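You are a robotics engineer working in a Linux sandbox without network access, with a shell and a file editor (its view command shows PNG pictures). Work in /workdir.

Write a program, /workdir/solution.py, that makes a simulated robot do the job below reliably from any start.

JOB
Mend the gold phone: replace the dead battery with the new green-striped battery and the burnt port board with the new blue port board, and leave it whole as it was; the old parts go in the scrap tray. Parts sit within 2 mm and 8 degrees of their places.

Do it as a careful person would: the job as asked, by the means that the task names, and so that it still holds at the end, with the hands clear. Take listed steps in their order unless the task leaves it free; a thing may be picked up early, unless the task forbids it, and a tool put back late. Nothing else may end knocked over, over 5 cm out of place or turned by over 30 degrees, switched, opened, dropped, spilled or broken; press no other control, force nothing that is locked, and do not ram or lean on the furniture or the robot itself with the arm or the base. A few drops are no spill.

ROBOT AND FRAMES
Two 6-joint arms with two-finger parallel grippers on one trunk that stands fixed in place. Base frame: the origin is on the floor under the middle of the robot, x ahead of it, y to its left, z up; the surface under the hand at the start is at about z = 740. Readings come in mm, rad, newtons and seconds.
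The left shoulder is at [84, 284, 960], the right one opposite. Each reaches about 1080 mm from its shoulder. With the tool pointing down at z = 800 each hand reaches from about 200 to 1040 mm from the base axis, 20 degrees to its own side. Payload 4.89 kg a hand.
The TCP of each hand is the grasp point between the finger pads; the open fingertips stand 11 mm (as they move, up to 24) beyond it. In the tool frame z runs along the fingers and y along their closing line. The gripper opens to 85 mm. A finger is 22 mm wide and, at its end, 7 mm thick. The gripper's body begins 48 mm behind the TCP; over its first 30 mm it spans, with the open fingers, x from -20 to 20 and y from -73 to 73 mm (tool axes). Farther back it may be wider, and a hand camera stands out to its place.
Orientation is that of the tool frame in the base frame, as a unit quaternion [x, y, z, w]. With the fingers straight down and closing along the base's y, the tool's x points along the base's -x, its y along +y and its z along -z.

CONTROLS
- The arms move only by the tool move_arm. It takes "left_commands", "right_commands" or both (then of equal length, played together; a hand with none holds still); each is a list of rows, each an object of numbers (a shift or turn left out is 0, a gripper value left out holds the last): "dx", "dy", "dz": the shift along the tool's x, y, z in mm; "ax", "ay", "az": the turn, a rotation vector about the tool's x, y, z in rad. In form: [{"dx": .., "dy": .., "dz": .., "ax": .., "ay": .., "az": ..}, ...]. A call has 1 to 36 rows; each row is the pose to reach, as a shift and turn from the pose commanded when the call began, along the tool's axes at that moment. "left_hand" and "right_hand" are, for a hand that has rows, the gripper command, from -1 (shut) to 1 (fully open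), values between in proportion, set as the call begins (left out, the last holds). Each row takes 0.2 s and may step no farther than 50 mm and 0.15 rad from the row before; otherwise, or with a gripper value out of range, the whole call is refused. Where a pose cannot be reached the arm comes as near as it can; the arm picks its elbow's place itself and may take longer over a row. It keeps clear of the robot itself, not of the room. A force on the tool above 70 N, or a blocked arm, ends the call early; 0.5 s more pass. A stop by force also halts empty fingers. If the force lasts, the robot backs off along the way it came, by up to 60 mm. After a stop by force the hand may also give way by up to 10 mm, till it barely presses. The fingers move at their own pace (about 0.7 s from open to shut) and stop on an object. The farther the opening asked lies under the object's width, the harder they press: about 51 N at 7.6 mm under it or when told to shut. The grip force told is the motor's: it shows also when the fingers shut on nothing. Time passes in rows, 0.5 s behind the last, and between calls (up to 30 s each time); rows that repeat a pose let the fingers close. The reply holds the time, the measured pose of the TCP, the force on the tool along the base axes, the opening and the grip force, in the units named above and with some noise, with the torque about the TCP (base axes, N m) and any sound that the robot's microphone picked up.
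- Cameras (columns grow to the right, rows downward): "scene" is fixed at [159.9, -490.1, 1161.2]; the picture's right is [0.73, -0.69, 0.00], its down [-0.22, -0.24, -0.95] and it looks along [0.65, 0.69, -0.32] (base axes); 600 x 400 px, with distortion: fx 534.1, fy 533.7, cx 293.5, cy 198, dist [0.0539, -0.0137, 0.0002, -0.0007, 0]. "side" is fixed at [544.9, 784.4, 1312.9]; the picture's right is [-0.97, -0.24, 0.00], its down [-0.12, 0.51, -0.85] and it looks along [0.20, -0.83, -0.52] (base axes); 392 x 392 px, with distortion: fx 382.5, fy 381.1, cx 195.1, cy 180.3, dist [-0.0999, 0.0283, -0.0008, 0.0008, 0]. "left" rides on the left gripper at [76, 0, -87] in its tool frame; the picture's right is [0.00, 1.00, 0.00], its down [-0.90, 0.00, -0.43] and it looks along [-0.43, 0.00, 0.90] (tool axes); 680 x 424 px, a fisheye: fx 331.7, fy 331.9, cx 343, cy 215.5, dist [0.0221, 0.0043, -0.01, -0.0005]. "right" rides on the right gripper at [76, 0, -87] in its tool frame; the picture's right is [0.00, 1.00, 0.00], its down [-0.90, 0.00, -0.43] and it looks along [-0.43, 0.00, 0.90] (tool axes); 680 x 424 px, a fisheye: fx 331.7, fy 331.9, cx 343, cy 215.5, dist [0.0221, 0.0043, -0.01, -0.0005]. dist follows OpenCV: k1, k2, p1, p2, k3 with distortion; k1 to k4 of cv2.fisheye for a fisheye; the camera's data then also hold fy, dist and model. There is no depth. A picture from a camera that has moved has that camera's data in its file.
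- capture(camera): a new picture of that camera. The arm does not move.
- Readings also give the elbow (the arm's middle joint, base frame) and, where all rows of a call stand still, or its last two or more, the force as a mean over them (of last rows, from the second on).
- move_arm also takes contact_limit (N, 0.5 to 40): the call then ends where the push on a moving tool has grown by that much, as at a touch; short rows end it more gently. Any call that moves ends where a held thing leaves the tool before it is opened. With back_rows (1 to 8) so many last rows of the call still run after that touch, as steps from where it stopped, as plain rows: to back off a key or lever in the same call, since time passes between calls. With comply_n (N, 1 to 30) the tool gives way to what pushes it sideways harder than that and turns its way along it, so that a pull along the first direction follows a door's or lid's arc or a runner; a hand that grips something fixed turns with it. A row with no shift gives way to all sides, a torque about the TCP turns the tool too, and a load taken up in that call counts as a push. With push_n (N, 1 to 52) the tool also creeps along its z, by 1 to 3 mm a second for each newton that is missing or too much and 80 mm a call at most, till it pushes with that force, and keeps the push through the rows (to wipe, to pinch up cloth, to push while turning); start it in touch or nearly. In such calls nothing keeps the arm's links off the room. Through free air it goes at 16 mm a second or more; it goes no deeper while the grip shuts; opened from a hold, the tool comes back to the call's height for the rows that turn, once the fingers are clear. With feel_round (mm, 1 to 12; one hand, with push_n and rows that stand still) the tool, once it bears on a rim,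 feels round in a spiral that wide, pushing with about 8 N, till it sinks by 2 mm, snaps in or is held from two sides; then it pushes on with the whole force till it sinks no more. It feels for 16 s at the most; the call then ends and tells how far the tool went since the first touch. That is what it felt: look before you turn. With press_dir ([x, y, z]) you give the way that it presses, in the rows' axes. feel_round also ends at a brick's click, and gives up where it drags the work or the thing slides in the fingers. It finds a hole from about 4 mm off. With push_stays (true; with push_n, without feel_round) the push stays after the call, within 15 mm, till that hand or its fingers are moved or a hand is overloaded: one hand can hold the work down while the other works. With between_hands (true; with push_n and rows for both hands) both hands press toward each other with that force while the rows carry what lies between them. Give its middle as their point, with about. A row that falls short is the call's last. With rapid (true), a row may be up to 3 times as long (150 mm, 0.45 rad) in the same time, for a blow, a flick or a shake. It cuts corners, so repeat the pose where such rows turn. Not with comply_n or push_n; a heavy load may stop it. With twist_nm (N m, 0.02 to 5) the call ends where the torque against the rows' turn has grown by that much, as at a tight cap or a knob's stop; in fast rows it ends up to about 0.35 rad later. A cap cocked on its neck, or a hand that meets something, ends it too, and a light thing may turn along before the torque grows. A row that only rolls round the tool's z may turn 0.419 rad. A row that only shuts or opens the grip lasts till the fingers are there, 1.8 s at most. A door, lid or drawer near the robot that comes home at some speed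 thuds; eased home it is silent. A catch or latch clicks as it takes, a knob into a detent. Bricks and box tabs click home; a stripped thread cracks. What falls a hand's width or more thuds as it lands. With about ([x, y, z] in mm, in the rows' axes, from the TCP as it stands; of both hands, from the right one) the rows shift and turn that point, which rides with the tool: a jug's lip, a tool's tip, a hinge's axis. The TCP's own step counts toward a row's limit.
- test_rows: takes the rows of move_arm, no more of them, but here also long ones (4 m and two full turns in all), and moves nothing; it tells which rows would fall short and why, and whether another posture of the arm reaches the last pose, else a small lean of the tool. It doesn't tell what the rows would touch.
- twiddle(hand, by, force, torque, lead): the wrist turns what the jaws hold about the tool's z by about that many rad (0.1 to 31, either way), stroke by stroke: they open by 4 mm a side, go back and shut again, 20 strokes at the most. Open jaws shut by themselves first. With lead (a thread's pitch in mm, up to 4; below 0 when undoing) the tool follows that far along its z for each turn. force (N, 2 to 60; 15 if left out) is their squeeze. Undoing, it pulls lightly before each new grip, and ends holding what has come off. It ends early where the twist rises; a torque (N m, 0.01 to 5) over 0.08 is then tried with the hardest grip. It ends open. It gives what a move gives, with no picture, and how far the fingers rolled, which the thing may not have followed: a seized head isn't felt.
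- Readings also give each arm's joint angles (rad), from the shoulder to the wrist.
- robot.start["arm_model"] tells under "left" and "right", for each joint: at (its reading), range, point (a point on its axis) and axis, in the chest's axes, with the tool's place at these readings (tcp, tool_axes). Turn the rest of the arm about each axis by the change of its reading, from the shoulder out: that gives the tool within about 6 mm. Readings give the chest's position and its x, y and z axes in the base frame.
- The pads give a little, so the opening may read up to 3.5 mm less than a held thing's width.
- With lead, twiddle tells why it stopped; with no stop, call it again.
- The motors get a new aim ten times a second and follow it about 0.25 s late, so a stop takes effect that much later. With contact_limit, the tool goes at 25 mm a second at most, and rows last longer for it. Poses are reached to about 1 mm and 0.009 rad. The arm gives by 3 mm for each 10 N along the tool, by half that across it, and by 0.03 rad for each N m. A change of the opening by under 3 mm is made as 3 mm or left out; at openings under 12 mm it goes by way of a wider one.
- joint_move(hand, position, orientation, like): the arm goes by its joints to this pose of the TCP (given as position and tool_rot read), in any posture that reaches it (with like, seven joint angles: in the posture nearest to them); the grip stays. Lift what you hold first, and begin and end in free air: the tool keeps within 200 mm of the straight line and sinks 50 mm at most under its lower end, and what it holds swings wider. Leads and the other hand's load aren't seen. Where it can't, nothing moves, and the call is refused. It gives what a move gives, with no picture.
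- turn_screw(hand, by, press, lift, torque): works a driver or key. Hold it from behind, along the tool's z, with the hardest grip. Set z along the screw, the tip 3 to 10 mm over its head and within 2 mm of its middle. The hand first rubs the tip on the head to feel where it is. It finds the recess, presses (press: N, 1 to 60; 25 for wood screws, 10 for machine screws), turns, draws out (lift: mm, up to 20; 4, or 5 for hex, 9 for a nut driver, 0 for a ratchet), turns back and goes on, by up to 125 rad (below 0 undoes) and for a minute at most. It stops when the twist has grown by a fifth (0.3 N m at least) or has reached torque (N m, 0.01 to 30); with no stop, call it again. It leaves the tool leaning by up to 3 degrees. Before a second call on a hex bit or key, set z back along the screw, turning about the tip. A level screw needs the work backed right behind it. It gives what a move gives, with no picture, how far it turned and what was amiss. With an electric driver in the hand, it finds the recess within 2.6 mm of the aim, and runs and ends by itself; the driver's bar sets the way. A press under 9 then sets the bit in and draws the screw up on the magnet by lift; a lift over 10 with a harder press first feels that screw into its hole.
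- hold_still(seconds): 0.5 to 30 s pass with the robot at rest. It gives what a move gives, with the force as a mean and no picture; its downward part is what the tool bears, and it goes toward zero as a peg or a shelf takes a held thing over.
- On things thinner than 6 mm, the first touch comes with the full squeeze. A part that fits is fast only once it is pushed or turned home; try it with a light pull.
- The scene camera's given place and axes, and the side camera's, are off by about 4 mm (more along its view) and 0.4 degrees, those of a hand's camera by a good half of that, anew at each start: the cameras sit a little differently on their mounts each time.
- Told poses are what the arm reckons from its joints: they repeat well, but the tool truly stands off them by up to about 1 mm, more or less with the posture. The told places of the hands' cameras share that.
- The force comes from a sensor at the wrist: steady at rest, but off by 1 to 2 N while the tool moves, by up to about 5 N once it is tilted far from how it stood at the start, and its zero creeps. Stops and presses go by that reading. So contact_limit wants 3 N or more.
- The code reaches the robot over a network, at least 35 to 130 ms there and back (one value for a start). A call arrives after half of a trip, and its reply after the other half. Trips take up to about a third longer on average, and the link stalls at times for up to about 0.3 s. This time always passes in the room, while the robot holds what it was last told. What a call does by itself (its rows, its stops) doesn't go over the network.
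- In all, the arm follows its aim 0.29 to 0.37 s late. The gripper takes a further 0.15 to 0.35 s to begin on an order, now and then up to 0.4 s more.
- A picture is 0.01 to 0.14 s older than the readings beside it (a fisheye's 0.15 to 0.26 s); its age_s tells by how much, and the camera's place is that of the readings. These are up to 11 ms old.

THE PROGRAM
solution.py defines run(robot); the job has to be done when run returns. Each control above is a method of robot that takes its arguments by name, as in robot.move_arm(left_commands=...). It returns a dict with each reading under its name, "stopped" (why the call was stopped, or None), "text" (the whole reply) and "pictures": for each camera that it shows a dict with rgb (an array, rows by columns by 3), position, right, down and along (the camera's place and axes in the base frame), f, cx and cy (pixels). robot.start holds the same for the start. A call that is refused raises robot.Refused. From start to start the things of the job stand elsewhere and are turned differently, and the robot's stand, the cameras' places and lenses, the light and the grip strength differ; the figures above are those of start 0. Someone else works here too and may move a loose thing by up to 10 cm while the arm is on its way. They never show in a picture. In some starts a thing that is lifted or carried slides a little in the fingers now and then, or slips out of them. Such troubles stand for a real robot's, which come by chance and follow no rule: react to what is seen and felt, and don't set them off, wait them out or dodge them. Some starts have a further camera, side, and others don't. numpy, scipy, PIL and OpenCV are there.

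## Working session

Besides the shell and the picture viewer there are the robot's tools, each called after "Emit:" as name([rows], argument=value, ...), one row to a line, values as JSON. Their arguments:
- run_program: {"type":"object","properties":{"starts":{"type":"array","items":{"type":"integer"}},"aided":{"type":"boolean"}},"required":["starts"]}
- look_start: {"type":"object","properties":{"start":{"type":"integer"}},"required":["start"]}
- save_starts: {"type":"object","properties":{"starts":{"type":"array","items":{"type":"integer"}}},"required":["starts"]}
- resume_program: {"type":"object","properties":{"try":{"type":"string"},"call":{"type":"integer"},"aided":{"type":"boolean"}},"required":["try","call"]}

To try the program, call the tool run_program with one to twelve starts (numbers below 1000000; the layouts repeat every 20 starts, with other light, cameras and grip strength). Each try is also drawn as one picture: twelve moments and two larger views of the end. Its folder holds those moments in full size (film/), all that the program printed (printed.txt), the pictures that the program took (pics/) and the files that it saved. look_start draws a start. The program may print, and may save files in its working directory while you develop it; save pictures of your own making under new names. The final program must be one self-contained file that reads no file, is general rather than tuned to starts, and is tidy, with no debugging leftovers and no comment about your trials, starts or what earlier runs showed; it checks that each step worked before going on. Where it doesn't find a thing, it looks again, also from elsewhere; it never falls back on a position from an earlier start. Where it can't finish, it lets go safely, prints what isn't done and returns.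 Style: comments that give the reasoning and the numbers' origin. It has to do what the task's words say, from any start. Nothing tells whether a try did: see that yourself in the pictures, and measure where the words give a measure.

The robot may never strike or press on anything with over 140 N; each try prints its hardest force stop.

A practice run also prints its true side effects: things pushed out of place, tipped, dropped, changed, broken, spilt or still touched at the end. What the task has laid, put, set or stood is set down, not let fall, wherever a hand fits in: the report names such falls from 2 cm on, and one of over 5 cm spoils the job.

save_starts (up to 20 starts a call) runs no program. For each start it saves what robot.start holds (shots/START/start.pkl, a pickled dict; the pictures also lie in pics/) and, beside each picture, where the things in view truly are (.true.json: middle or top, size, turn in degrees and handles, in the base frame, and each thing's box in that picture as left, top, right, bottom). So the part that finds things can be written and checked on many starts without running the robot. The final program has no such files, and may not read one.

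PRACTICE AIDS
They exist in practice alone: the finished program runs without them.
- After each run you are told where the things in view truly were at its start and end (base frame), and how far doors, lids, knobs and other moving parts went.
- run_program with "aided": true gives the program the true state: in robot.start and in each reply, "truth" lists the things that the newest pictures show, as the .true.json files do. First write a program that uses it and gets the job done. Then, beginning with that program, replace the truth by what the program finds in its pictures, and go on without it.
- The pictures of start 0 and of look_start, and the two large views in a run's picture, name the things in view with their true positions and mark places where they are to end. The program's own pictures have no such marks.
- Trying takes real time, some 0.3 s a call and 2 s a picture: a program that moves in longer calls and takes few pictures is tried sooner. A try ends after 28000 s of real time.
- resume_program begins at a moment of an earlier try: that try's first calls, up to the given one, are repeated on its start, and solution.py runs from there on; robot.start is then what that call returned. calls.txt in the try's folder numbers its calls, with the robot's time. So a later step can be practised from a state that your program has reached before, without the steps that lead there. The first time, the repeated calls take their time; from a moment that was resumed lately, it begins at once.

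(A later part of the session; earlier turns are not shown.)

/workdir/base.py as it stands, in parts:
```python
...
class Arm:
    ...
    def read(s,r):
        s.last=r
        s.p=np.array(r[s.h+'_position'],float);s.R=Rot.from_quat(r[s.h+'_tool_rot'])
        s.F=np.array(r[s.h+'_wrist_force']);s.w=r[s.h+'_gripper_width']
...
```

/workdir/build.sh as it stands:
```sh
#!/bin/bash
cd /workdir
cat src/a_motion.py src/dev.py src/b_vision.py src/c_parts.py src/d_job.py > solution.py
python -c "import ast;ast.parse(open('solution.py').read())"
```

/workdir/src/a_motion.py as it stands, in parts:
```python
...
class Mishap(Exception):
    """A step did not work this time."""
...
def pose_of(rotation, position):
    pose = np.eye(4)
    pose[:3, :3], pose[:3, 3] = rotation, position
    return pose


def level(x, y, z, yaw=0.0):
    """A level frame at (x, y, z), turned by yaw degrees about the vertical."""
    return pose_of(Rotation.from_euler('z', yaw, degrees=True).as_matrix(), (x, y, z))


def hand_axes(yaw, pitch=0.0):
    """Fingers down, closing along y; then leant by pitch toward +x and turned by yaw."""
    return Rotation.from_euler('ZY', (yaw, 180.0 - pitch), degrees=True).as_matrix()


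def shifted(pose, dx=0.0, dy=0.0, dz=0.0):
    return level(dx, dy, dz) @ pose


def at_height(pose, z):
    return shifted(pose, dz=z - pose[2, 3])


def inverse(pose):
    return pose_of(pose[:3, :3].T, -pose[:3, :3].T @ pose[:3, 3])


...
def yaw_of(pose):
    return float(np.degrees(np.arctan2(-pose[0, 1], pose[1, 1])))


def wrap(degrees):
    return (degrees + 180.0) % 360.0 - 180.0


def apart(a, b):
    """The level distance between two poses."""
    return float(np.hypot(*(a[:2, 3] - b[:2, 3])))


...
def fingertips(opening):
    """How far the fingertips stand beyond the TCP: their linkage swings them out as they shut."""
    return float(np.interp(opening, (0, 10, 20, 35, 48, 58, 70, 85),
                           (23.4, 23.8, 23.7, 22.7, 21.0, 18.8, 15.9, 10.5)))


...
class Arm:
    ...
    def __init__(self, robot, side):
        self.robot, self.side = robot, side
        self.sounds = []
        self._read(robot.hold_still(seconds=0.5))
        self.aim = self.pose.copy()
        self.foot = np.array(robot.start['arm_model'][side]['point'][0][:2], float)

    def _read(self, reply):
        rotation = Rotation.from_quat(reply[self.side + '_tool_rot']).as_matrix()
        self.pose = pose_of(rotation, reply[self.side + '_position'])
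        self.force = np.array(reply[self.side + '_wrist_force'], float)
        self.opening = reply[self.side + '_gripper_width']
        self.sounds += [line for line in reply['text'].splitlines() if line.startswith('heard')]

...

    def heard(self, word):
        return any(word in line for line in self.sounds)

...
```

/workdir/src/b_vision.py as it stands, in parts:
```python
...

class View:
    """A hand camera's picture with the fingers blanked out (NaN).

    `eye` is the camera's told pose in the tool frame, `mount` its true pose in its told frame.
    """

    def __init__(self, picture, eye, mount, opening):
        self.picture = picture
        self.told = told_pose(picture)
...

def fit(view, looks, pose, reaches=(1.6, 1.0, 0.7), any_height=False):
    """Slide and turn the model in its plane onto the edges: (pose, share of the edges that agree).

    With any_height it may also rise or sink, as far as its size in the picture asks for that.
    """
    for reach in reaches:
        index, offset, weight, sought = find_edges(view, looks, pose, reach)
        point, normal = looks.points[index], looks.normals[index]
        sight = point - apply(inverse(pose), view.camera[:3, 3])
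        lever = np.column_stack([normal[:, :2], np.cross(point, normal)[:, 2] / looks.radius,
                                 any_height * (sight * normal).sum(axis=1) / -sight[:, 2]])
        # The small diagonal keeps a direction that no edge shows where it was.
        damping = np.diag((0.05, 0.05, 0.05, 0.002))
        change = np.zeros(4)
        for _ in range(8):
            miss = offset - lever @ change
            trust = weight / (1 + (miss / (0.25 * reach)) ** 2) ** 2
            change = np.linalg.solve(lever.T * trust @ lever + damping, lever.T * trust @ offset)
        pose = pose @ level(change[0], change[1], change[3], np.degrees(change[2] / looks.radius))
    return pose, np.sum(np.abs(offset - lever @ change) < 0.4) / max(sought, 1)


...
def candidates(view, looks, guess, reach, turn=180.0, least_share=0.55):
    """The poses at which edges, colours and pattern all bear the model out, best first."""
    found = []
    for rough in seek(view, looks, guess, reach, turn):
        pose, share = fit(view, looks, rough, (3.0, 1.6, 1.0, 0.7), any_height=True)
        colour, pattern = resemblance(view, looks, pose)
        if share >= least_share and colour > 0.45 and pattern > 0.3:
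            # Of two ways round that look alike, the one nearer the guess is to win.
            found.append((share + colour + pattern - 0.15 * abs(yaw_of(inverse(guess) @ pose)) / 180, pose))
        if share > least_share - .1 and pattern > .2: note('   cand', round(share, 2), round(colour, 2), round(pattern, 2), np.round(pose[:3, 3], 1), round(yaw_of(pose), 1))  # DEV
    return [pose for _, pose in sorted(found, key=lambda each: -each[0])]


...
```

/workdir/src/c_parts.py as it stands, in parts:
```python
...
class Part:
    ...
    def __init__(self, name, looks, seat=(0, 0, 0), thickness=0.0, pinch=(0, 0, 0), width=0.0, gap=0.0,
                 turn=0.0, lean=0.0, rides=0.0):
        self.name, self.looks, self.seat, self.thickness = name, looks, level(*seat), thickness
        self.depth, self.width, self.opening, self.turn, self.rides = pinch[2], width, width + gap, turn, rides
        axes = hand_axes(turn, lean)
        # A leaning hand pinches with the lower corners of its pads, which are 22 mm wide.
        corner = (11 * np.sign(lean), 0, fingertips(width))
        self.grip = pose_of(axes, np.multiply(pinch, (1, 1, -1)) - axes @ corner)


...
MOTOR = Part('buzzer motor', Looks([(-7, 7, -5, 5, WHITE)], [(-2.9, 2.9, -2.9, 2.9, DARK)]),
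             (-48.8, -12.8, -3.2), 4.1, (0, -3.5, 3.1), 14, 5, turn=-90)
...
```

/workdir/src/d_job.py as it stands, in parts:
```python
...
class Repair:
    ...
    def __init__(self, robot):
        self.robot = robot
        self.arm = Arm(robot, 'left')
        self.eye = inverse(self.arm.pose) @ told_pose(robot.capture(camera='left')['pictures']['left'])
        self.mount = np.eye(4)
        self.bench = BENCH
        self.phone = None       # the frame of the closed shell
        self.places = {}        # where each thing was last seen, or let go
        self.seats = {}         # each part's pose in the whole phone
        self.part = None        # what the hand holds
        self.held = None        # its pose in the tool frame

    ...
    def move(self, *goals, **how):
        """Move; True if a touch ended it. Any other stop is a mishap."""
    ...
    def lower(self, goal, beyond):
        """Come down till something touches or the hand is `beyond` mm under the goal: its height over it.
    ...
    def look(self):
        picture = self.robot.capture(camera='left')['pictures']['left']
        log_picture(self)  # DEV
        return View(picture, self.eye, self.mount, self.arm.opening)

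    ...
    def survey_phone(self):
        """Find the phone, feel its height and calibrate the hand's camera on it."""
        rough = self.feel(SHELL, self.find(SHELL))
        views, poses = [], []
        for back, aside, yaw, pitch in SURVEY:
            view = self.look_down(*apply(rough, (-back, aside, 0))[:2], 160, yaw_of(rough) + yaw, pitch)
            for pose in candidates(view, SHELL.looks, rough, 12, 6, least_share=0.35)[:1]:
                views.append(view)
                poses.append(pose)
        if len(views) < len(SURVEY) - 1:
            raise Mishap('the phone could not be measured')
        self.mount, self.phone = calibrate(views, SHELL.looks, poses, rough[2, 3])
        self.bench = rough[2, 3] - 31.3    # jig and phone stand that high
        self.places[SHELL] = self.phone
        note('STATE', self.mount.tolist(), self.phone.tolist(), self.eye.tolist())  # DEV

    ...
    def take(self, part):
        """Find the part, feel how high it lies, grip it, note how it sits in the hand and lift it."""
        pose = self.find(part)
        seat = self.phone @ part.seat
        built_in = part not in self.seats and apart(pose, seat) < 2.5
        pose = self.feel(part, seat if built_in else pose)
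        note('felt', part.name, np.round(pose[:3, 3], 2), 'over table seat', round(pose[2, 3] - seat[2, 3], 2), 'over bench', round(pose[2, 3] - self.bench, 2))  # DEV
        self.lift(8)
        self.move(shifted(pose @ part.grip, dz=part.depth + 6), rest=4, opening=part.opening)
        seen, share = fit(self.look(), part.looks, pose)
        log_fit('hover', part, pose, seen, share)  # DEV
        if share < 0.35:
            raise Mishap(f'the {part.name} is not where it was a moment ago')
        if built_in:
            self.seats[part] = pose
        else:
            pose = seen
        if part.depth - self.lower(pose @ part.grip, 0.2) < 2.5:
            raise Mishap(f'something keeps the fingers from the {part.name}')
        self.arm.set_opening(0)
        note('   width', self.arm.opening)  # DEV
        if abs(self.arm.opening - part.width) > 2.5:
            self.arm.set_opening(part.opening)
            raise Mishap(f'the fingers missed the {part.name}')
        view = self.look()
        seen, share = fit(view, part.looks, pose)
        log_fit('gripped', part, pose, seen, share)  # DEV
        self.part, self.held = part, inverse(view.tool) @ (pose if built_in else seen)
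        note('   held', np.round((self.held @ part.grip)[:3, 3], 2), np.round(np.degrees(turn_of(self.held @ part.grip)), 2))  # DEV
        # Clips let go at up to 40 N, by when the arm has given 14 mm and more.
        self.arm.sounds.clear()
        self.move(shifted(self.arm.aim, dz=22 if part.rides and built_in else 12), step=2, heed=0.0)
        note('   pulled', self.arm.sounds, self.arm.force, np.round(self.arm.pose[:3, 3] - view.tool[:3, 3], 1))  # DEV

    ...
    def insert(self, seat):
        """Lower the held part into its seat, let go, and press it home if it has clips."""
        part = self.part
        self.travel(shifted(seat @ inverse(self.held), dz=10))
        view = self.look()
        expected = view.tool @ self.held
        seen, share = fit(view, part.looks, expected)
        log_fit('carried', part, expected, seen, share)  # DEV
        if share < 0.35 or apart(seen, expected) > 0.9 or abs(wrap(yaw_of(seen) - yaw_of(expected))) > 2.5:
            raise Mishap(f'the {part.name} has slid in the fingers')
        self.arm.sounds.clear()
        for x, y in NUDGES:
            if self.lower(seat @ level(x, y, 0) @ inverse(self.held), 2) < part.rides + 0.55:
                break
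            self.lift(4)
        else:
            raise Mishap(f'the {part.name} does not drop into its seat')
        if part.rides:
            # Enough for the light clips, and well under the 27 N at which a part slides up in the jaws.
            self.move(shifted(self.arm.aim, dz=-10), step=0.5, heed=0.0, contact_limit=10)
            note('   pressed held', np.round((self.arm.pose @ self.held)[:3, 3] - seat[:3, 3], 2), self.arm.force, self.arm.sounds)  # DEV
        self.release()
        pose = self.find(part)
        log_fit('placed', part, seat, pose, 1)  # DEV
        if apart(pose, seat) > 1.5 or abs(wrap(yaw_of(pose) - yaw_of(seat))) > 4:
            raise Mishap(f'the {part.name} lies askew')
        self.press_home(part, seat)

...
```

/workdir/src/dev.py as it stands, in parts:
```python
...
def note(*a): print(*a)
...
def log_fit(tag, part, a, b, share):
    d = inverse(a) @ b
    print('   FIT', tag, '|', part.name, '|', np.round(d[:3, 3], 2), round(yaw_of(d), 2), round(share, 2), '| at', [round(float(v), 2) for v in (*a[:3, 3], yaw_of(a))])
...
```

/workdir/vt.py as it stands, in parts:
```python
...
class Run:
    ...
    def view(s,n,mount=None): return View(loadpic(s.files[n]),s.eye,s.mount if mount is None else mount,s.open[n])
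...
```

```bash
cd /workdir && python - <<'EOF'
import re
def sub(f,a,b,n=1):
    s=open(f).read(); assert s.count(a)>=1,(f,a); open(f,'w').write(s.replace(a,b) if n==0 else s.replace(a,b,n))
A,B,C,D='src/a_motion.py','src/b_vision.py','src/c_parts.py','src/d_job.py'
sub(A,"""        self.sounds = []
        self._read""","""        self.sounds = []
        self.bias = np.zeros(3)
        self._read""")
sub(A,"""        self.pose = pose_of(rotation, reply[self.side + '_position'])
""","""        self.pose = pose_of(rotation, reply[self.side + '_position'] - self.bias)
""")
sub(A,"""    def heard(self, word):""","""    def rebase(self, bias):
        \"\"\"From now on take this much more off the position readings.\"\"\"
        self.bias = self.bias + bias
        self.pose, self.aim = shifted(self.pose, *-bias), shifted(self.aim, *-bias)

    def heard(self, word):""")
sub(B,"""class View:""","""def hand_eye(tools, cameras):
    \"\"\"From pairs of told poses at several yaws: the camera's in the tool frame, and the tools' bias.

    The arm's readings and the camera's places may be reckoned from origins a millimetre or two
    apart. Only turning the hand tells that from an offset of the camera on the hand.
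    \"\"\"
    rows = np.vstack([np.hstack([camera[:3, :3], np.eye(3, 2)]) for camera in cameras])
    gaps = np.concatenate([(tool - camera)[:3, 3] for tool, camera in zip(tools, cameras)])
    x = np.linalg.lstsq(rows, gaps, rcond=None)[0]
    turns = Rotation.from_matrix([(inverse(camera) @ tool)[:3, :3] for tool, camera in zip(tools, cameras)])
    return inverse(pose_of(turns.mean().as_matrix(), x[:3])), np.array([*x[3:], 0.0])


class View:""")
sub(B,'''def fit(view, looks, pose, reaches=(1.6, 1.0, 0.7), any_height=False):
    """Slide and turn the model in its plane onto the edges: (pose, share of the edges that agree).

    With any_height it may also rise or sink, as far as its size in the picture asks for that.
    """''','''def fit(view, looks, pose, reaches=(1.6, 1.0, 0.7), free=(1, 1, 1, 0)):
    """Move the model onto the edges: (pose, share of the edges that agree).

    `free` tells whether it may slide along its x, along its y, turn in its plane, and rise or
    sink as far as its size in the picture asks for that.
    """''')
sub(B,'''        lever = np.column_stack([normal[:, :2], np.cross(point, normal)[:, 2] / looks.radius,
                                 any_height * (sight * normal).sum(axis=1) / -sight[:, 2]])''','''        lever = free * np.column_stack([normal[:, :2], np.cross(point, normal)[:, 2] / looks.radius,
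                                        (sight * normal).sum(axis=1) / -sight[:, 2]])''')
sub(B,"any_height=True","free=(1, 1, 1, 1)")
sub(D,"""        views, poses = [], []
""","""        views, poses, tools = [], [], []
""")
sub(D,"""                poses.append(pose)
""","""                poses.append(pose)
                tools.append(self.arm.pose)
""")
sub(D,"""        self.mount, self.phone = calibrate""","""        self.eye, bias = hand_eye(tools, [view.told for view in views])
        self.arm.rebase(bias)
        note('eye', np.round(self.eye[:3, 3], 2), np.round(bias, 2))  # DEV
        self.mount, self.phone = calibrate""")
# held pose
sub(D,"""        view = self.look()
        seen, share = fit(view, part.looks, pose)
        log_fit('gripped', part, pose, seen, share)  # DEV
        self.part, self.held = part, inverse(view.tool) @ (pose if built_in else seen)
""","""        view = self.look()
        # The jaws centre and square the part; only its place along the pads is left to be seen.
        squared = at_height(view.tool @ inverse(part.grip), pose[2, 3])
        pose = squared @ level(*(part.along[:2] * (inverse(squared) @ pose)[:2, 3]), 0)
        seen, share = fit(view, part.looks, pose, free=part.along)
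        log_fit('gripped', part, pose, seen, share)  # DEV
        log_fit('gripfree', part, pose, *fit(view, part.looks, pose))  # DEV
        self.part, self.held = part, inverse(view.tool) @ seen
""")
sub(D,"""        seen, share = fit(view, part.looks, expected)
        log_fit('carried', part, expected, seen, share)  # DEV
        if share < 0.35 or apart(seen, expected) > 0.9 or abs(wrap(yaw_of(seen) - yaw_of(expected))) > 2.5:
""","""        seen, share = fit(view, part.looks, expected, free=part.along)
        log_fit('carried', part, expected, seen, share)  # DEV
        if share < 0.15 or apart(seen, expected) > 0.9:
""")
sub(D,"""        if part.depth - self.lower(pose @ part.grip, 0.2) < 2.5:
            raise Mishap(f'something keeps the fingers from the {part.name}')
""","""        if part.depth - self.lower(pose @ part.grip, 2.0 if part is MOTOR else 0.2) < 2.3:
            raise Mishap(f'something keeps the fingers from the {part.name}')
        if part is MOTOR:
            self.move(shifted(self.arm.aim, dz=-3), heed=0.0)
            note('   preload', self.arm.force, round(pose[2, 3] - self.arm.z + fingertips(19), 2))  # DEV
""")
sub(D,"""        built_in = part not in self.seats and apart(pose, seat) < 2.5
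""","""        built_in = part not in self.taken and apart(pose, seat) < 2.5
""")
sub(D,"""        self.part = None        # what""","""        self.taken = set()      # the parts that have left it
        self.part = None        # what""")
sub(D,"""        note('   pulled'""","""        self.taken.add(part)
        note('   pulled'""")
sub(C,"""        axes = hand_axes(turn, lean)
""","""        self.along = np.array((0, 1, 0, 0) if turn else (1, 0, 0, 0))    # the way that the pads run
        axes = hand_axes(turn, lean)
""")
sub(B,"colour > 0.45","colour > 0.4")
EOF
./build.sh; cat old.py | head -40
```

```text
from vt import *
from idx import index
import pickle
C=pickle.load(open('tmp/cal.pkl','rb'))
EYE=pose_of(np.column_stack([(0,1,0),(-.9026,0,-.4306),(-.4306,0,.9026)]),(75,0,-87.1))
def oview(s,tag,w=85):
    return View(loadpic(index(f'022_start{s}')[tag]),EYE,C[s][0],w)
OLD=dict(shell=SHELL,speaker=SPEAKER,guard=GUARD,retainer=RETAINER,ribbon=RIBBON,battery=OLD_BATTERY,motor=MOTOR,board=OLD_BOARD)
```

Emit:
run_program(starts=[0,1,2,3])

```text
start 0: the program crashed; ended at 1143 s after 705 calls; force stops 0; side effects: none; picture: runs/027_start0/film.png
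truly, at the start (base frame, mm): green-striped battery middle [670.0, 27.0, 755.0], turned -100.0 degrees; blue port board middle [650.0, -64.0, 755.0], turned -100.0 degrees; phone mid frame middle [739.0, 147.0, 765.0], turned -90.0 degrees; gold back shell middle [739.0, 147.0, 767.0], turned -90.0 degrees; scrap top [825.0, -62.0, 744.0], turned -112.0 degrees; rubber press pad middle [677.0, -382.0, 757.0], turned -90.0 degrees; ribbed rest middle [759.0, 347.0, 745.0], turned -90.0 degrees; new display middle [572.0, -382.0, 753.0], turned 180.0 degrees; display rest middle [622.0, -382.0, 746.0], turned -90.0 degrees; spares rest middle [658.0, -19.0, 746.0], turned -100.0 degrees; yellow sim card middle [681.0, 575.0, 753.0], turned -90.0 degrees; coin motor middle [754.0, 567.0, 755.0], turned -90.0 degrees; scrap tray middle [825.0, -62.0, 752.0], turned -112.0 degrees; white torch module middle [754.0, 619.0, 755.0], turned -90.0 degrees; steel board shield middle [831.0, 575.0, 755.0], turned -90.0 degrees; ringer speaker middle [681.0, 647.0, 755.0], turned -90.0 degrees
truly, at the end (base frame, mm): green-striped battery middle [670.0, 27.0, 755.0], turned -100.0 degrees; blue port board middle [690.0, 147.0, 766.0], turned -90.0 degrees; steel buzzer motor middle [550.0, 378.0, 742.0], turned -90.0 degrees; phone mid frame middle [739.0, 147.0, 765.0], turned -90.0 degrees; orange ribbon bridge middle [518.0, 326.0, 742.0], turned -90.0 degrees; steel retainer middle [602.0, 339.0, 742.0], turned -90.0 degrees; black board guard middle [524.0, 147.0, 743.0], turned -90.0 degrees; loudspeaker unit middle [584.0, 147.0, 743.0], turned -90.0 degrees; gold back shell middle [542.0, 249.0, 744.0], turned -90.0 degrees; dead battery middle [819.0, -76.0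, 746.0], turned -113.0 degrees; burnt port board middle [838.0, -19.0, 746.0], turned -23.0 degrees; scrap top [825.0, -62.0, 744.0], turned -112.0 degrees; ribbed rest middle [759.0, 347.0, 745.0], turned -90.0 degrees; new display middle [572.0, -382.0, 753.0], turned 180.0 degrees; steel board shield middle [831.0, 575.0, 755.0], turned -90.0 degrees; module rest middle [759.0, 647.0, 746.0], turned -90.0 degrees
2  0.16  0.09] [-1.   0.5  0.5]
   lower [ 0.03 -0.42  1.69] [ 0.08 -0.08  0.09] [-0.5  0.6  1.1]
the buzzer motor does not drop into its seat; trying again
   lower [-0.4   0.61 -0.01] [-0.08 -0.08  0.01] [-0.5  0.7  0.6]
PIC 86 85.2 [600.9 297.  932.3]
find buzzer motor
PIC 87 85.2 [587.6 384.8 796.8]
   cand 1.0 0.8 0.94 [587.1 426.2 742.9] 0.1
   lower [-0.16  0.2   0.86] [ 0.16  0.16 -0.08] [-0.6  0.3  1. ]
felt buzzer motor [587.08 426.2  743.8 ] over table seat -24.4 over bench 3.7
PIC 88 18.8 [586.6 422.6 773.6]
   FIT hover | buzzer motor | [ 0.11 -0.05  0.  ] 0.42 0.98 | at [587.08, 426.2, 743.8, 0.08]
   lower [ 0.59 -0.45 -0.67] [ 0.16  0.16 -0.01] [-0.8  0.3  1. ]
   preload [-2.4  0.4  8.2] 3.81
   width 13.9
PIC 89 13.9 [588.1 422.2 763.8]
   FIT gripped | buzzer motor | [0.   0.07 0.  ] 0.0 1.0 | at [587.93, 426.15, 743.8, 0.46]
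   FIT gripfree | buzzer motor | [0.01 0.07 0.  ] -0.05 1.0 | at [587.93, 426.15, 743.8, 0.46]
   held [ 0.46  0.   -0.67] [-0.  0.  0.]
   pulled [] [-0.5  0.7  0. ] [-0.6  0.2  8.5]
PIC 90 13.9 [691.7 129.5 797.2]
   FIT carried | buzzer motor | [ 0.   -0.14  0.  ] 0.0 0.63 | at [691.54, 133.66, 777.14, 0.06]
   lower [ 0.23 -0.23  1.21] [0.   0.   0.09] [-1.1  0.2  1.5]
   lower [ 0.23 -0.03  1.21] [0.   0.   0.09] [-1.   0.5  1. ]
   lower [ 0.63 -0.53  1.11] [0.08 0.08 0.09] [-0.2  0.6  1.1]
   lower [0.53 0.27 1.11] [0.   0.   0.09] [-0.7  0.5  1.2]
   lower [-0.17 -0.03  1.21] [0.   0.   0.01] [-0.6  0.7  1.2]
   lower [-0.47  0.37  1.31] [0.   0.   0.01] [-0.6  0.6  1. ]
   lower [ 0.13 -0.23  1.41] [0.   0.   0.01] [-0.9  0.5  1.4]
   lower [ 0.03 -0.23  1.41] [0.   0.   0.01] [-0.6  0.9  1.1]
   lower [-0.17  0.37  1.21] [0.   0.   0.01] [-0.6  0.5  1.5]
the buzzer motor does not drop into its seat; trying again
   lower [-0.26  0.05 -0.19] [ 0.   -0.16  0.01] [-0.9  0.5  1.1]
Traceback (most recent call last):
  File "solution.py", line 931, in run
    job.put_in(MOTOR, job.seats[MOTOR])
    ~~~~~~~~~~^^^^^^^^^^^^^^^^^^^^^^^^^
  File "solution.py", line 916, in put_in
    self.bring(part, put)
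    ~~~~~~~~~~^^^^^^^^^^^
  File "solution.py", line 884, in bring
    raise Trouble(f'the {part.name} could not be put in its place')
<run_path>.Trouble: the buzzer motor could not be put in its place

start 1: the program crashed; ended at 1376 s after 863 calls; force stops 0; side effects: none; picture: runs/027_start1/film.png
truly, at the start (base frame, mm): green-striped battery middle [585.0, 94.0, 755.0], turned -112.0 degrees; blue port board middle [546.0, 10.0, 755.0], turned -112.0 degrees; phone mid frame middle [739.0, 147.0, 765.0], turned -90.0 degrees; gold back shell middle [739.0, 147.0, 767.0], turned -90.0 degrees; scrap top [815.0, -26.0, 744.0], turned -92.0 degrees; yellow sim card middle [681.0, 575.0, 753.0], turned -90.0 degrees; coin motor middle [754.0, 567.0, 755.0], turned -90.0 degrees; ringer speaker middle [681.0, 647.0, 755.0], turned -90.0 degrees; white torch module middle [754.0, 619.0, 755.0], turned -90.0 degrees; spares rest middle [563.0, 51.0, 746.0], turned -112.0 degrees; ribbed rest middle [759.0, 347.0, 745.0], turned -90.0 degrees; module rest middle [759.0, 647.0, 746.0], turned -90.0 degrees; square camera middle [754.0, 672.0, 755.0], turned -90.0 degrees; steel board shield middle [831.0, 575.0, 755.0], turned -90.0 degrees; green menu pad middle [681.0, 722.0, 755.0], turned -90.0 degrees; white number pad middle [831.0, 652.0, 755.0], turned -90.0 degrees
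truly, at the end (base frame, mm): green-striped battery middle [585.0, 94.0, 755.0], turned -112.0 degrees; blue port board middle [690.0, 147.0, 766.0], turned -90.0 degrees; steel buzzer motor middle [493.0, 309.0, 742.0], turned -89.0 degrees; phone mid frame middle [739.0, 147.0, 765.0], turned -90.0 degrees; orange ribbon bridge middle [539.0, 406.0, 742.0], turned -89.0 degrees; steel retainer middle [543.0, 334.0, 742.0], turned -90.0 degrees; black board guard middle [481.0, 140.0, 743.0], turned -89.0 degrees; loudspeaker unit middle [594.0, 336.0, 743.0], turned -89.0 degrees; gold back shell middle [539.0, 241.0, 744.0], turned -89.0 degrees; dead battery middle [813.0, -39.0, 746.0], turned -91.0 degrees; burnt port board middle [809.0, 21.0, 746.0], turned -2.0 degrees; scrap top [815.0, -26.0, 744.0], turned -92.0 degrees; spares rest middle [563.0, 51.0, 746.0], turned -112.0 degrees; ribbed rest middle [759.0, 347.0, 745.0], turned -90.0 degrees; new display middle [572.0, -382.0, 753.0], turned 180.0 degrees; yellow sim card middle [681.0, 575.0, 753.0], turned -90.0 degrees
   -0.16  0.21] [0.1 0.2 0.6]
   lower [-0.11  0.37  1.19] [ 0.   -0.16  0.04] [-0.3  0.2  0.3]
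the buzzer motor does not drop into its seat; trying again
   lower [-0.46  0.62  0.09] [-0.24 -0.08 -0.44] [0.3 0.5 0.4]
PIC 108 85.3 [595.6 295.4 932.9]
find buzzer motor
PIC 109 85.3 [476.4 317.  796.8]
   cand 1.0 0.81 0.96 [475.1 357.5 742.2] 2.7
   lower [-0.25 -0.18  2.04] [-0.09  0.24  0.02] [0.  0.7 0.1]
felt buzzer motor [475.05 357.47 744.2 ] over table seat -24.2 over bench 3.9
PIC 110 18.7 [474.7 354.6 773.8]
   FIT hover | buzzer motor | [ 0.57  0.45 -0.  ] 0.43 0.95 | at [475.05, 357.47, 744.2, 2.73]
   lower [ 0.2  -0.16 -0.77] [-0.33  0.15 -0.08] [-0.1  0.   0.1]
   preload [-2.  -0.3  8.1] 3.91
   width 14.0
PIC 111 14.0 [476.3 354.2 764.1]
   FIT gripped | buzzer motor | [ 0.   -0.18  0.  ] 0.0 0.78 | at [476.04, 357.98, 744.2, 3.15]
   FIT gripfree | buzzer motor | [ 0.44 -0.16  0.  ] 2.27 1.0 | at [476.04, 357.98, 744.2, 3.15]
   held [ 0.02  0.   -0.93] [ 0. -0. -0.]
   pulled [] [ 0.3  0.4 -0.9] [-0.7  0.5  9. ]
PIC 112 14.0 [689.5 130.6 798.7]
   FIT carried | buzzer motor | [0.   0.04 0.  ] -0.0 0.81 | at [689.43, 134.07, 778.88, 1.64]
   lower [-0.98  0.16  1.07] [ 0.33 -0.32 -0.44] [0.2 0.  0.3]
   lower [-0.38  0.23  1.57] [-0.4  -0.25  0.21] [ 0.3  0.5 -0.2]
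   lower [ 0.02 -0.22  1.27] [-0.    0.16  0.04] [ 0.2  0.5 -0.4]
   lower [0.75 0.36 1.27] [ 0.24 -0.08 -0.28] [0.2 0.  0.4]
   lower [-0.6  -0.14  1.57] [-0.24  0.08  0.21] [0.1 0.6 0.1]
   lower [0.06 0.23 1.27] [ 0.08 -0.24 -0.28] [ 0.3  0.3 -0.3]
   lower [-0.44  0.49  1.27] [ 0.   -0.16 -0.12] [0.6 0.4 0. ]
   lower [ 0.49 -0.31  1.07] [ 0.   -0.16 -0.12] [0.3 0.3 0.3]
   lower [-0.01  0.12  1.47] [0.16 0.49 0.21] [0.2 0.5 0.3]
the buzzer motor does not drop into its seat; trying again
   lower [0.32 0.34 0.17] [-0.17  0.32 -0.12] [0.3 0.3 0.4]
Traceback (most recent call last):
  File "solution.py", line 931, in run
    job.put_in(MOTOR, job.seats[MOTOR])
    ~~~~~~~~~~^^^^^^^^^^^^^^^^^^^^^^^^^
  File "solution.py", line 916, in put_in
    self.bring(part, put)
    ~~~~~~~~~~^^^^^^^^^^^
  File "solution.py", line 884, in bring
    raise Trouble(f'the {part.name} could not be put in its place')
<run_path>.Trouble: the buzzer motor could not be put in its place

start 2: the program crashed; ended at 449 s after 262 calls; force stops 0; side effects: none; picture: runs/027_start2/film.png
truly, at the start (base frame, mm): green-striped battery middle [637.0, -14.0, 755.0], turned -106.0 degrees; blue port board middle [607.0, -102.0, 755.0], turned -106.0 degrees; phone mid frame middle [739.0, 147.0, 765.0], turned -90.0 degrees; gold back shell middle [739.0, 147.0, 767.0], turned -90.0 degrees; scrap top [819.0, -62.0, 744.0], turned -101.0 degrees; spares rest middle [619.0, -59.0, 746.0], turned -106.0 degrees; scrap tray middle [819.0, -62.0, 752.0], turned -101.0 degrees; new display middle [572.0, -382.0, 753.0], turned 180.0 degrees; rubber press pad middle [677.0, -382.0, 757.0], turned -90.0 degrees; display rest middle [622.0, -382.0, 746.0], turned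 -90.0 degrees; ribbed rest middle [759.0, 347.0, 745.0], turned -90.0 degrees; drip tray middle [807.0, -427.0, 749.0], turned -90.0 degrees
truly, at the end (base frame, mm): green-striped battery middle [637.0, -14.0, 755.0], turned -106.0 degrees; blue port board middle [607.0, -102.0, 755.0], turned -106.0 degrees; steel buzzer motor middle [690.0, 134.0, 766.0], turned -90.0 degrees; phone mid frame middle [739.0, 147.0, 765.0], turned -90.0 degrees; orange ribbon bridge middle [517.0, 317.0, 742.0], turned -90.0 degrees; steel retainer middle [601.0, 333.0, 742.0], turned -90.0 degrees; black board guard middle [519.0, 144.0, 743.0], turned -90.0 degrees; loudspeaker unit middle [580.0, 147.0, 743.0], turned -90.0 degrees; gold back shell middle [542.0, 242.0, 744.0], turned -90.0 degrees; dead battery middle [737.0, 147.0, 765.0], turned -90.0 degrees; burnt port board middle [690.0, 147.0, 766.0], turned -90.0 degrees; scrap top [819.0, -62.0, 744.0], turned -101.0 degrees; ribbed rest middle [759.0, 347.0, 745.0], turned -90.0 degrees; scrap tray middle [819.0, -62.0, 752.0], turned -101.0 degrees; spares rest middle [619.0, -59.0, 746.0], turned -106.0 degrees; leaflet middle [1022.0, 95.0, 873.0], turned -92.0 degrees
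733.7 146.  795.1]
   FIT hover | dead battery | [ 0.37 -0.04  0.  ] 0.03 0.25 | at [730.93, 145.67, 767.9, -0.21]
the dead battery is not where it was a moment ago; trying again
PIC 49 85.2 [598.4 295.5 932.3]
find scrap tray
PIC 50 85.2 [800.9 -20.2 972. ]
   cand 0.89 0.51 1.0 [819.7 -61.1 764. ] -11.5
find dead battery
PIC 51 85.2 [774.2 146.3 797.3]
   cand 0.73 0.75 0.7 [733.3 146.1 764.6] -0.1
   lower [ 0.09  0.12 -0.2 ] [-0.34  0.23  0.32] [ 0.4  0.6 -0.7]
felt dead battery [730.93 145.67 767.8 ] over table seat -0.2 over bench 27.3
PIC 52 53.6 [733.3 145.9 794.3]
   FIT hover | dead battery | [-0.02 -0.23  0.  ] 0.12 0.25 | at [730.93, 145.67, 767.8, -0.21]
the dead battery is not where it was a moment ago; trying again
PIC 53 85.2 [599.2 295.6 932.7]
find scrap tray
PIC 54 85.2 [799.9 -19.5 972.2]
   cand 0.84 0.51 1.0 [819.6 -61.6 763.8] -11.6
find dead battery
PIC 55 85.2 [775.4 146.3 797. ]
   cand 0.68 0.75 0.7 [733.4 146.2 765.2] -0.2
   lower [-0.01 -0.18 -0.3 ] [ 0.11 -0.   -0.02] [ 0.6  0.9 -0.8]
felt dead battery [730.93 145.67 767.7 ] over table seat -0.3 over bench 27.2
PIC 56 54.0 [733.1 145.8 794.7]
   FIT hover | dead battery | [ 0.51 -0.14  0.  ] -0.13 0.19 | at [730.93, 145.67, 767.7, -0.21]
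the dead battery is not where it was a moment ago; trying again
PIC 57 85.2 [598.2 296.1 931.9]
find scrap tray
PIC 58 85.2 [800.2 -18.8 972.6]
   cand 0.88 0.52 1.0 [821.9 -60.2 756.8] -11.5
find dead battery
PIC 59 85.2 [774.6 146.6 797.7]
   cand 0.71 0.75 0.71 [733.1 146.  764.6] -0.0
   lower [ 0.39  0.22 -0.2 ] [-0.11 -0.11 -0.25] [ 0.2  1.  -0.5]
felt dead battery [730.93 145.67 767.8 ] over table seat -0.2 over bench 27.3
PIC 60 54.0 [733.4 145.6 794.7]
   FIT hover | dead battery | [ 0.35 -0.22  0.  ] 0.06 0.22 | at [730.93, 145.67, 767.8, -0.21]
the dead battery is not where it was a moment ago; trying again
Traceback (most recent call last):
  File "solution.py", line 927, in run
    job.throw_out(OLD_BATTERY, -14)
    ~~~~~~~~~~~~~^^^^^^^^^^^^^^^^^^
  File "solution.py", line 909, in throw_out
    self.bring(part, put)
    ~~~~~~~~~~^^^^^^^^^^^
  File "solution.py", line 884, in bring
    raise Trouble(f'the {part.name} could not be put in its place')
<run_path>.Trouble: the dead battery could not be put in its place

start 3: the program crashed; ended at 485 s after 220 calls; force stops 0; side effects: none; picture: runs/027_start3/film.png
truly, at the start (base frame, mm): green-striped battery middle [604.0, -14.0, 755.0], turned -71.0 degrees; blue port board middle [632.0, -103.0, 755.0], turned -71.0 degrees; phone mid frame middle [739.0, 147.0, 765.0], turned -90.0 degrees; gold back shell middle [739.0, 147.0, 767.0], turned -90.0 degrees; scrap top [821.0, -48.0, 744.0], turned -97.0 degrees; ribbed rest middle [759.0, 347.0, 745.0], turned -90.0 degrees; spares rest middle [617.0, -61.0, 746.0], turned -71.0 degrees; new display middle [572.0, -382.0, 753.0], turned -180.0 degrees; display rest middle [622.0, -382.0, 746.0], turned -90.0 degrees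; rubber press pad middle [677.0, -382.0, 757.0], turned -90.0 degrees; yellow sim card middle [681.0, 575.0, 753.0], turned -90.0 degrees; coin motor middle [754.0, 567.0, 755.0], turned -90.0 degrees
truly, at the end (base frame, mm): green-striped battery middle [604.0, -14.0, 755.0], turned -71.0 degrees; blue port board middle [632.0, -103.0, 755.0], turned -71.0 degrees; steel buzzer motor middle [690.0, 134.0, 766.0], turned -90.0 degrees; phone mid frame middle [739.0, 147.0, 765.0], turned -90.0 degrees; orange ribbon bridge middle [654.0, 216.0, 747.0], turned 94.0 degrees; steel retainer middle [602.0, 327.0, 742.0], turned -90.0 degrees; black board guard middle [539.0, 239.0, 743.0], turned -90.0 degrees; loudspeaker unit middle [599.0, 242.0, 743.0], turned -90.0 degrees; gold back shell middle [529.0, 146.0, 744.0], turned -89.0 degrees; dead battery middle [737.0, 147.0, 765.0], turned -90.0 degrees; burnt port board middle [690.0, 147.0, 766.0], turned -90.0 degrees; scrap top [821.0, -48.0, 744.0], turned -97.0 degrees; ribbed rest middle [759.0, 347.0, 745.0], turned -90.0 degrees; coin motor middle [754.0, 567.0, 755.0], turned -90.0 degrees; steel board shield middle [831.0, 575.0, 755.0], turned -90.0 degrees; yellow sim card middle [681.0, 575.0, 753.0], turned -90.0 degrees
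.9 747.5] 90.0
   cand 0.46 0.67 0.44 [674.1 147.  756.1] -90.0
   cand 0.46 0.67 0.47 [674.1 147.  756.1] 90.0
PIC 47 84.8 [649.4 113.1 797.7]
   cand 0.52 0.64 0.27 [673.4 149.2 747.6] -90.0
   cand 0.52 0.65 0.28 [673.4 149.2 747.6] 90.0
   cand 0.52 0.64 0.27 [673.4 149.2 747.6] -90.0
PIC 48 84.8 [540.1 126.1 797.4]
   cand 0.49 0.68 0.53 [549.1 130.2 771.6] -179.4
PIC 49 84.8 [700.1  71.8 972.7]
   cand 0.5 0.73 0.55 [673.6 148.3 756.1] 90.3
   cand 0.5 0.73 0.55 [673.6 148.3 756.1] -89.7
   cand 0.33 0.21 0.4 [929.6 -22.5 754.9] -85.0
   cand 0.33 0.21 0.39 [929.6 -22.5 754.9] 95.0
PIC 50 84.8 [650.4 113.8 797.2]
PIC 51 84.8 [715.6 148.  797. ]
PIC 52 84.8 [581.2 300.  972.3]
   cand 0.12 0.16 0.51 [598.8  32.  755.1] 18.8
   cand 0.12 0.16 0.39 [598.8  32.  755.1] -161.2
   cand 0.12 0.5 0.54 [505.8 167.7 759.9] 178.2
   cand 0.12 0.47 0.46 [505.8 167.7 759.9] -1.8
   cand 0.51 0.14 0.2 [684.5 239.9 755.1] 179.6
   cand 0.15 0.15 0.49 [576.2  22.9 754.9] -156.8
   cand 0.51 0.14 0.23 [684.5 239.9 755.1] -0.4
   cand 0.15 0.14 0.47 [576.2  22.9 754.9] 23.2
PIC 53 84.8 [581.9 -19.9 972.5]
   cand 0.34 0.21 0.44 [ 554.8 -291.3  756.4] 178.7
   cand 0.34 0.19 0.33 [ 554.8 -291.3  756.4] -1.3
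   cand 0.37 0.15 0.52 [597.7  25.  757.4] 19.6
   cand 0.37 0.15 0.42 [597.7  25.  757.4] -160.4
   cand 0.38 0.67 0.42 [505.4 163.4 756.9] 179.6
   cand 0.38 0.67 0.42 [505.4 163.4 756.9] -0.4
PIC 54 84.8 [505.3 121.8 798.1]
PIC 55 84.8 [505.6 205.1 798.3]
   cand 0.54 0.67 0.38 [558.5 122.6 745.9] 0.7
   cand 0.54 0.67 0.35 [558.5 122.6 745.9] -179.3
PIC 56 84.8 [760.3 441.5 971.7]
   cand 0.62 0.15 0.54 [660.2 274.7 757.2] -89.6
   cand 0.62 0.15 0.48 [660.2 274.7 757.2] 90.4
Traceback (most recent call last):
  File "solution.py", line 926, in run
    job.take_off(part)
    ~~~~~~~~~~~~^^^^^^
  File "solution.py", line 901, in take_off
    self.bring(part, put)
    ~~~~~~~~~~^^^^^^^^^^^
  File "solution.py", line 880, in bring
    return put(spot)
  File "solution.py", line 898, in put
    self.take(part)
    ~~~~~~~~~^^^^^^
  File "solution.py", line 752, in take
    pose = self.find(part)
  File "solution.py", line 706, in find
    raise Trouble(f'the {part.name} is nowhere to be seen')
<run_path>.Trouble: the ribbon bridge is nowhere to be seen
```

```bash
cd /workdir && grep -v "^   cand\|^PIC" runs/027_start0/printed.txt | cut -c1-170 | head -150
```

```text
find gold back shell
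   lower [ 0.16 -0.22  2.57] [ 0.   0.  -0.3] [-0.3  0.   0.3]
eye [ 75.78   0.1  -86.95] [-1.08 -0.23  0.  ]
calibrate [-1.52 -1.38 -2.6  -0.4   0.33 -0.24  2.48 -0.49  0.14] 0.17024590586849206
STATE [[0.9999917356870992, 0.002388105800106869, 0.003290214003709759, -1.5236582627464572], [-0.0024012857784598356, 0.9999890860162324, 0.00400770196376255, -1.3845630
find green-striped battery
find blue port board
find scrap tray
===== gold back shell
find gold back shell
   lower [0.05 0.24 0.1 ] [ 0.   -0.23 -0.19] [ 0.1 -0.4  0.3]
felt gold back shell [739.93 146.98 771.5 ] over table seat 0.1 over bench 31.4
   FIT hover | gold back shell | [-0.04  0.08  0.  ] -0.04 0.92 | at [739.93, 146.98, 771.5, 0.07]
   lower [-0.15  0.04  0.1 ] [-0.    0.11 -0.3 ] [-0.5 -0.1  0.5]
   width 58.0
   FIT gripped | gold back shell | [-0.12  0.    0.  ] -0.0 0.95 | at [739.93, 146.78, 771.5, 0.02]
   FIT gripfree | gold back shell | [-0.11  0.11  0.  ] -0.02 0.98 | at [739.93, 146.78, 771.5, 0.02]
   held [-0.08 -0.    0.44] [-0.  0.  0.]
   pulled ['heard: pop'] [-0.3 -0.7 -0.3] [ 0.6 -0.1 21.8]
   lower [ 0.36 -0.1   0.06] [-0.    0.   -0.07] [-0.5 -0.3  0.2]
===== loudspeaker
find loudspeaker
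   lower [ 0.15 -0.49 -0.25] [ 0.11  0.   -0.07] [ 0.  -0.4  0.6]
felt loudspeaker [690.93 146.92 770.  ] over table seat -0.25 over bench 29.9
   FIT hover | loudspeaker | [0.35 0.24 0.  ] 0.89 0.94 | at [690.93, 146.92, 770.0, 0.07]
   lower [ 0.25 -0.19 -0.56] [0.11 0.   0.38] [-0.2 -0.4 -0.1]
   width 46.0
   FIT gripped | loudspeaker | [0.1 0.  0. ] -0.0 0.84 | at [690.93, 146.79, 770.0, 0.4]
   FIT gripfree | loudspeaker | [ 0.13  0.32 -0.  ] 0.23 0.94 | at [690.93, 146.79, 770.0, 0.4]
   held [-0.09  0.   -0.34] [-0. -0.  0.]
   pulled ['heard: pop'] [ 0.1 -0.3 -0.8] [ 0.2  0.3 22. ]
   lower [-0.16 -0.45 -0.52] [ 0.11  0.11 -0.19] [-0.2 -0.5  0.4]
===== board guard
find board guard
   lower [-0.45 -0.31 -0.45] [-0.11 -0.   -0.3 ] [ 0.2 -0.3  0.4]
felt board guard [784.93 147.04 769.8 ] over table seat -0.45 over bench 29.7
   FIT hover | board guard | [0.05 0.   0.  ] 0.24 0.86 | at [784.93, 147.04, 769.8, 0.07]
   lower [0.05 0.09 0.1 ] [0.23 0.   0.27] [-0.3 -0.4  0. ]
   width 48.0
   FIT gripped | board guard | [0.18 0.   0.  ] -0.0 0.77 | at [784.93, 147.06, 769.8, -0.07]
   FIT gripfree | board guard | [ 0.09  0.06 -0.  ] 0.51 0.69 | at [784.93, 147.06, 769.8, -0.07]
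   held [-0.05 -0.    0.49] [-0. -0. -0.]
   pulled ['heard: pop'] [-0.1 -0.1 -1. ] [ 0.1  0.  20.9]
   lower [-0.2  -0.48 -0.19] [-0.11 -0.34  0.04] [-0.2 -0.7  0.5]
===== steel retainer
find steel retainer
   lower [-0.05  0.    0.  ] [ 0.34 -0.11  0.04] [ 0.  -0.1  0.8]
felt steel retainer [771.13 148.42 769.1 ] over table seat 0.0 over bench 29.0
   FIT hover | steel retainer | [-0.13  0.15  0.  ] -0.33 0.92 | at [771.13, 148.42, 769.1, 0.07]
   lower [-0.65  0.39 -0.39] [-0.34 -0.11  0.04] [ 0.2 -0.1  0.2]
   width 44.9
   FIT gripped | steel retainer | [-0.05 -0.    0.  ] -0.0 0.8 | at [771.13, 148.5, 769.1, 0.09]
   FIT gripfree | steel retainer | [0.1  0.17 0.  ] -1.01 1.0 | at [771.13, 148.5, 769.1, 0.09]
   held [-0.51  0.    0.09] [-0.  0.  0.]
   pulled [] [-0.3  0.  -1. ] [ 0.7 -0.1 21. ]
   lower [ 0.2   0.31 -0.28] [-0.23 -0.11 -0.07] [ 0.  -0.5  0.1]
===== ribbon bridge
find ribbon bridge
   lower [0.47 0.15 0.1 ] [0.16 0.49 0.09] [ 0.1 -0.4  0.7]
felt ribbon bridge [733.62 158.97 768.5 ] over table seat 0.1 over bench 28.4
   FIT hover | ribbon bridge | [0.05 0.04 0.  ] -0.39 0.88 | at [733.62, 158.97, 768.5, 0.07]
   lower [ 0.37  0.12 -0.78] [0.53 0.03 0.34] [-0.8 -0.4 -1.2]
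   width 80.8
   FIT gripped | ribbon bridge | [0.   0.15 0.  ] 0.0 0.8 | at [733.51, 158.97, 768.5, 0.35]
   FIT gripfree | ribbon bridge | [-0.3  -0.04 -0.  ] -0.54 0.9 | at [733.51, 158.97, 768.5, 0.35]
   held [ 0.21 -0.    0.01] [-0.  0. -0.]
   pulled ['heard: pop'] [-0.9 -0.2 -1.8] [ 0.3  0.1 21.5]
   lower [ 0.09 -0.4   0.16] [-0.05 -0.2   0.23] [-0.7 -0.2 -0.5]
===== dead battery
find scrap tray
find dead battery
   lower [-0.05  0.15 -0.2 ] [ 0.34 -0.11 -0.3 ] [-0.1 -0.5  1. ]
felt dead battery [733.93 146.97 767.4 ] over table seat -0.2 over bench 27.3
   FIT hover | dead battery | [ 0.1  -0.15  0.  ] -0.37 0.74 | at [733.93, 146.97, 767.4, 0.07]
   lower [-0.25 -0.45  0.3 ] [0.11 0.23 0.04] [-0.4 -0.4  0.4]
   width 48.0
   FIT gripped | dead battery | [-0.02  0.    0.  ] -0.0 0.68 | at [733.93, 146.69, 767.4, 0.1]
   FIT gripfree | dead battery | [-0.03 -0.01  0.  ] 0.1 0.7 | at [733.93, 146.69, 767.4, 0.1]
   held [-0.48 -0.    0.41] [-0. -0.  0.]
   pulled [] [-0.2 -0.2 -0.8] [ 0.1  0.1 11.6]
   lower [-0.13  0.17  3.85] [0.21 0.21 0.08] [-0.3  0.1  1.9]
find scrap tray
find dead battery
===== buzzer motor
find buzzer motor
   lower [-0.27  0.11 -0.2 ] [ 0.24 -0.08  0.25] [-0.2 -0.2  0.9]
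felt buzzer motor [691.15 134.12 768.  ] over table seat -0.2 over bench 27.9
   FIT hover | buzzer motor | [0.34 0.01 0.  ] -0.73 0.91 | at [691.15, 134.12, 768.0, 0.07]
   lower [ 0.33 -0.09  0.54] [ 0.08 -0.08  0.09] [-0.5  0.2  0.6]
   preload [-2.   0.9  6.7] 2.81
   width 13.9
   FIT gripped | buzzer motor | [-0.   -0.11  0.  ] 0.0 1.0 | at [691.75, 134.12, 768.0, 0.18]
   FIT gripfree | buzzer motor | [-0.   -0.11  0.  ] 1.34 1.0 | at [691.75, 134.12, 768.0, 0.18]
   held [ 0.3 -0.   0.4] [-0.  0.  0.]
   pulled [] [-0.6  0.  -0.4] [0.1 0.1 8.8]
   lower [-0.26  0.29 -0.36] [-0.    0.32  0.01] [-0.5 -0.4  0.9]
===== burnt port board
find scrap tray
find burnt port board
   lower [-0.05  0.11 -0.2 ] [-0.08 -0.41 -0.24] [-0.6  0.   1.2]
felt burnt port board [691.13 146.92 767.8 ] over table seat -0.2 over bench 27.7
   FIT hover | burnt port board | [ 0.45 -0.37  0.  ] -0.27 0.86 | at [691.13, 146.92, 767.8, 0.07]
   lower [-0.05  0.21  0.4 ] [-0.02  0.24  0.03] [-0.9 -0.1 -0.5]
   width 8.8
   FIT gripped | burnt port board | [ 0.   -0.18  0.  ] 0.0 0.25 | at [691.11, 146.92, 767.8, 0.14]
   FIT gripfree | burnt port board | [ 0.19 -0.17  0.  ] -0.11 0.25 | at [691.11, 146.92, 767.8, 0.14]
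   held [-0.55 -0.    0.32] [ 0. -0. -0.]
   pulled [] [-1.   0.1 -1. ] [ 0.2 -0.2 12.2]
   lower [ 0.84 -0.64  3.57] [-0.11  0.4   0.21] [-0.1  0.4  2. ]
find scrap tray
find burnt port board
===== blue port board
find blue port board
   lower [0.11 0.13 0.74] [-0.3   0.35 -0.3 ] [-0.4  0.3  1.7]
felt blue port board [651.38 -63.21 757.8 ] over table seat -10.2 over bench 17.7
   FIT hover | blue port board | [-0.31  0.06  0.  ] 0.3 0.86 | at [651.38, -63.21, 757.8, -9.84]
   lower [ 0.25  0.07 -0.3 ] [-0.   -0.22 -0.09] [-0.8  0.7  1. ]
   width 8.8
   FIT gripped | blue port board | [ 0.   -0.21  0.  ] 0.0 0.24 | at [651.3, -63.13, 757.8, -9.67]
   FIT gripfree | blue port board | [ 0.04 -0.21  0.  ] 0.37 0.24 | at [651.3, -63.13, 757.8, -9.67]
   held [-0.5  -0.    0.07] [ 0. -0. -0.]
   pulled [] [-0.4  0.2 -1.2] [ 0.2 -0.  11.5]
   FIT carried | blue port board | [ 0.   -0.46  0.  ] 0.0 0.36 | at [690.74, 147.35, 778.55, -0.0]
   lower [ 0.25 -0.28 -0.05] [ 0.23 -0.32 -0.1 ] [-0.9  0.3 -0.1]
find blue port board
   FIT placed | blue port board | [-0.11 -0.33 -0.12] -0.0 1 | at [691.13, 146.92, 767.8, 0.07]
   lower [ 0.75 -0.09  0.2 ] [ 0.08  0.08 -0.07] [-0.5  0.1  1.6]
   proud blue port board 0.2 []
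===== buzzer motor
find buzzer motor
   lower [-0.31  0.29  0.56] [-0.16  0.16  0.1 ] [-0.2  0.   1.3]
felt buzzer motor [550.96 377.94 744.1 ] over table seat -24.1 over bench 4.0
   FIT hover | buzzer motor | [0.47 0.4  0.  ] -0.67 1.0 | at [550.96, 377.94, 744.1, 0.55]
   lower [ 0.05 -0.02 -0.96] [ 0.08 -0.24  0.28] [-0.6  0.6  0.7]
   preload [-2.2  0.7  8.2] 4.11
   width 13.9
   FIT gripped | buzzer motor | [ 0.   -0.13  0.  ] 0.0 1.0 | at [551.92, 378.34, 744.1, -0.29]
   FIT gripfree | buzzer motor | [-0.01 -0.13 -0.  ] 0.01 1.0 | at [551.92, 378.34, 744.1, -0.29]
   held [-0.12  0.   -0.82] [-0.  0.  0.]
   pulled [] [-0.4  0.3 -0.4] [ 0.1 -0.2  8.6]
   FIT carried | buzzer motor | [ 0.   -0.24  0.  ] 0.0 0.59 | at [690.63, 134.0, 777.71, 0.24]
   lower [-0.17 -0.32  1.26] [-0.08  0.08  0.09] [-0.4  0.4  1. ]
   lower [ 0.13 -0.02  1.56] [ 0.08 -0.08 -0.24] [-0.4  0.1  0.6]
   lower [0.33 0.78 3.46] [-0.24  0.24  0.25] [0.  0.3 0. ]
   lower [-0.37  0.18  3.46] [ 0.08 -0.08  0.25] [-0.5 -0.1  0.1]
   lower [-0.27  0.38  1.56] [ 0.08 -0.08 -0.24] [-0.4  0.3  0.4]
   lower [-0.07 -0.32  1.56] [ 0.08 -0.08  0.25] [-0.6  0.   0.7]
   lower [0.03 0.19 3.76] [-0.16  0.16 -0.24] [-0.2  0.   0.9]
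   lower [ 0.43 -0.31  1.46] [ 0.08 -0.08 -0.24] [-0.6  0.1  0.7]
   lower [0.03 0.28 1.46] [ 0.16 -0.16  0.01] [-0.4  0.3  0.2]
```

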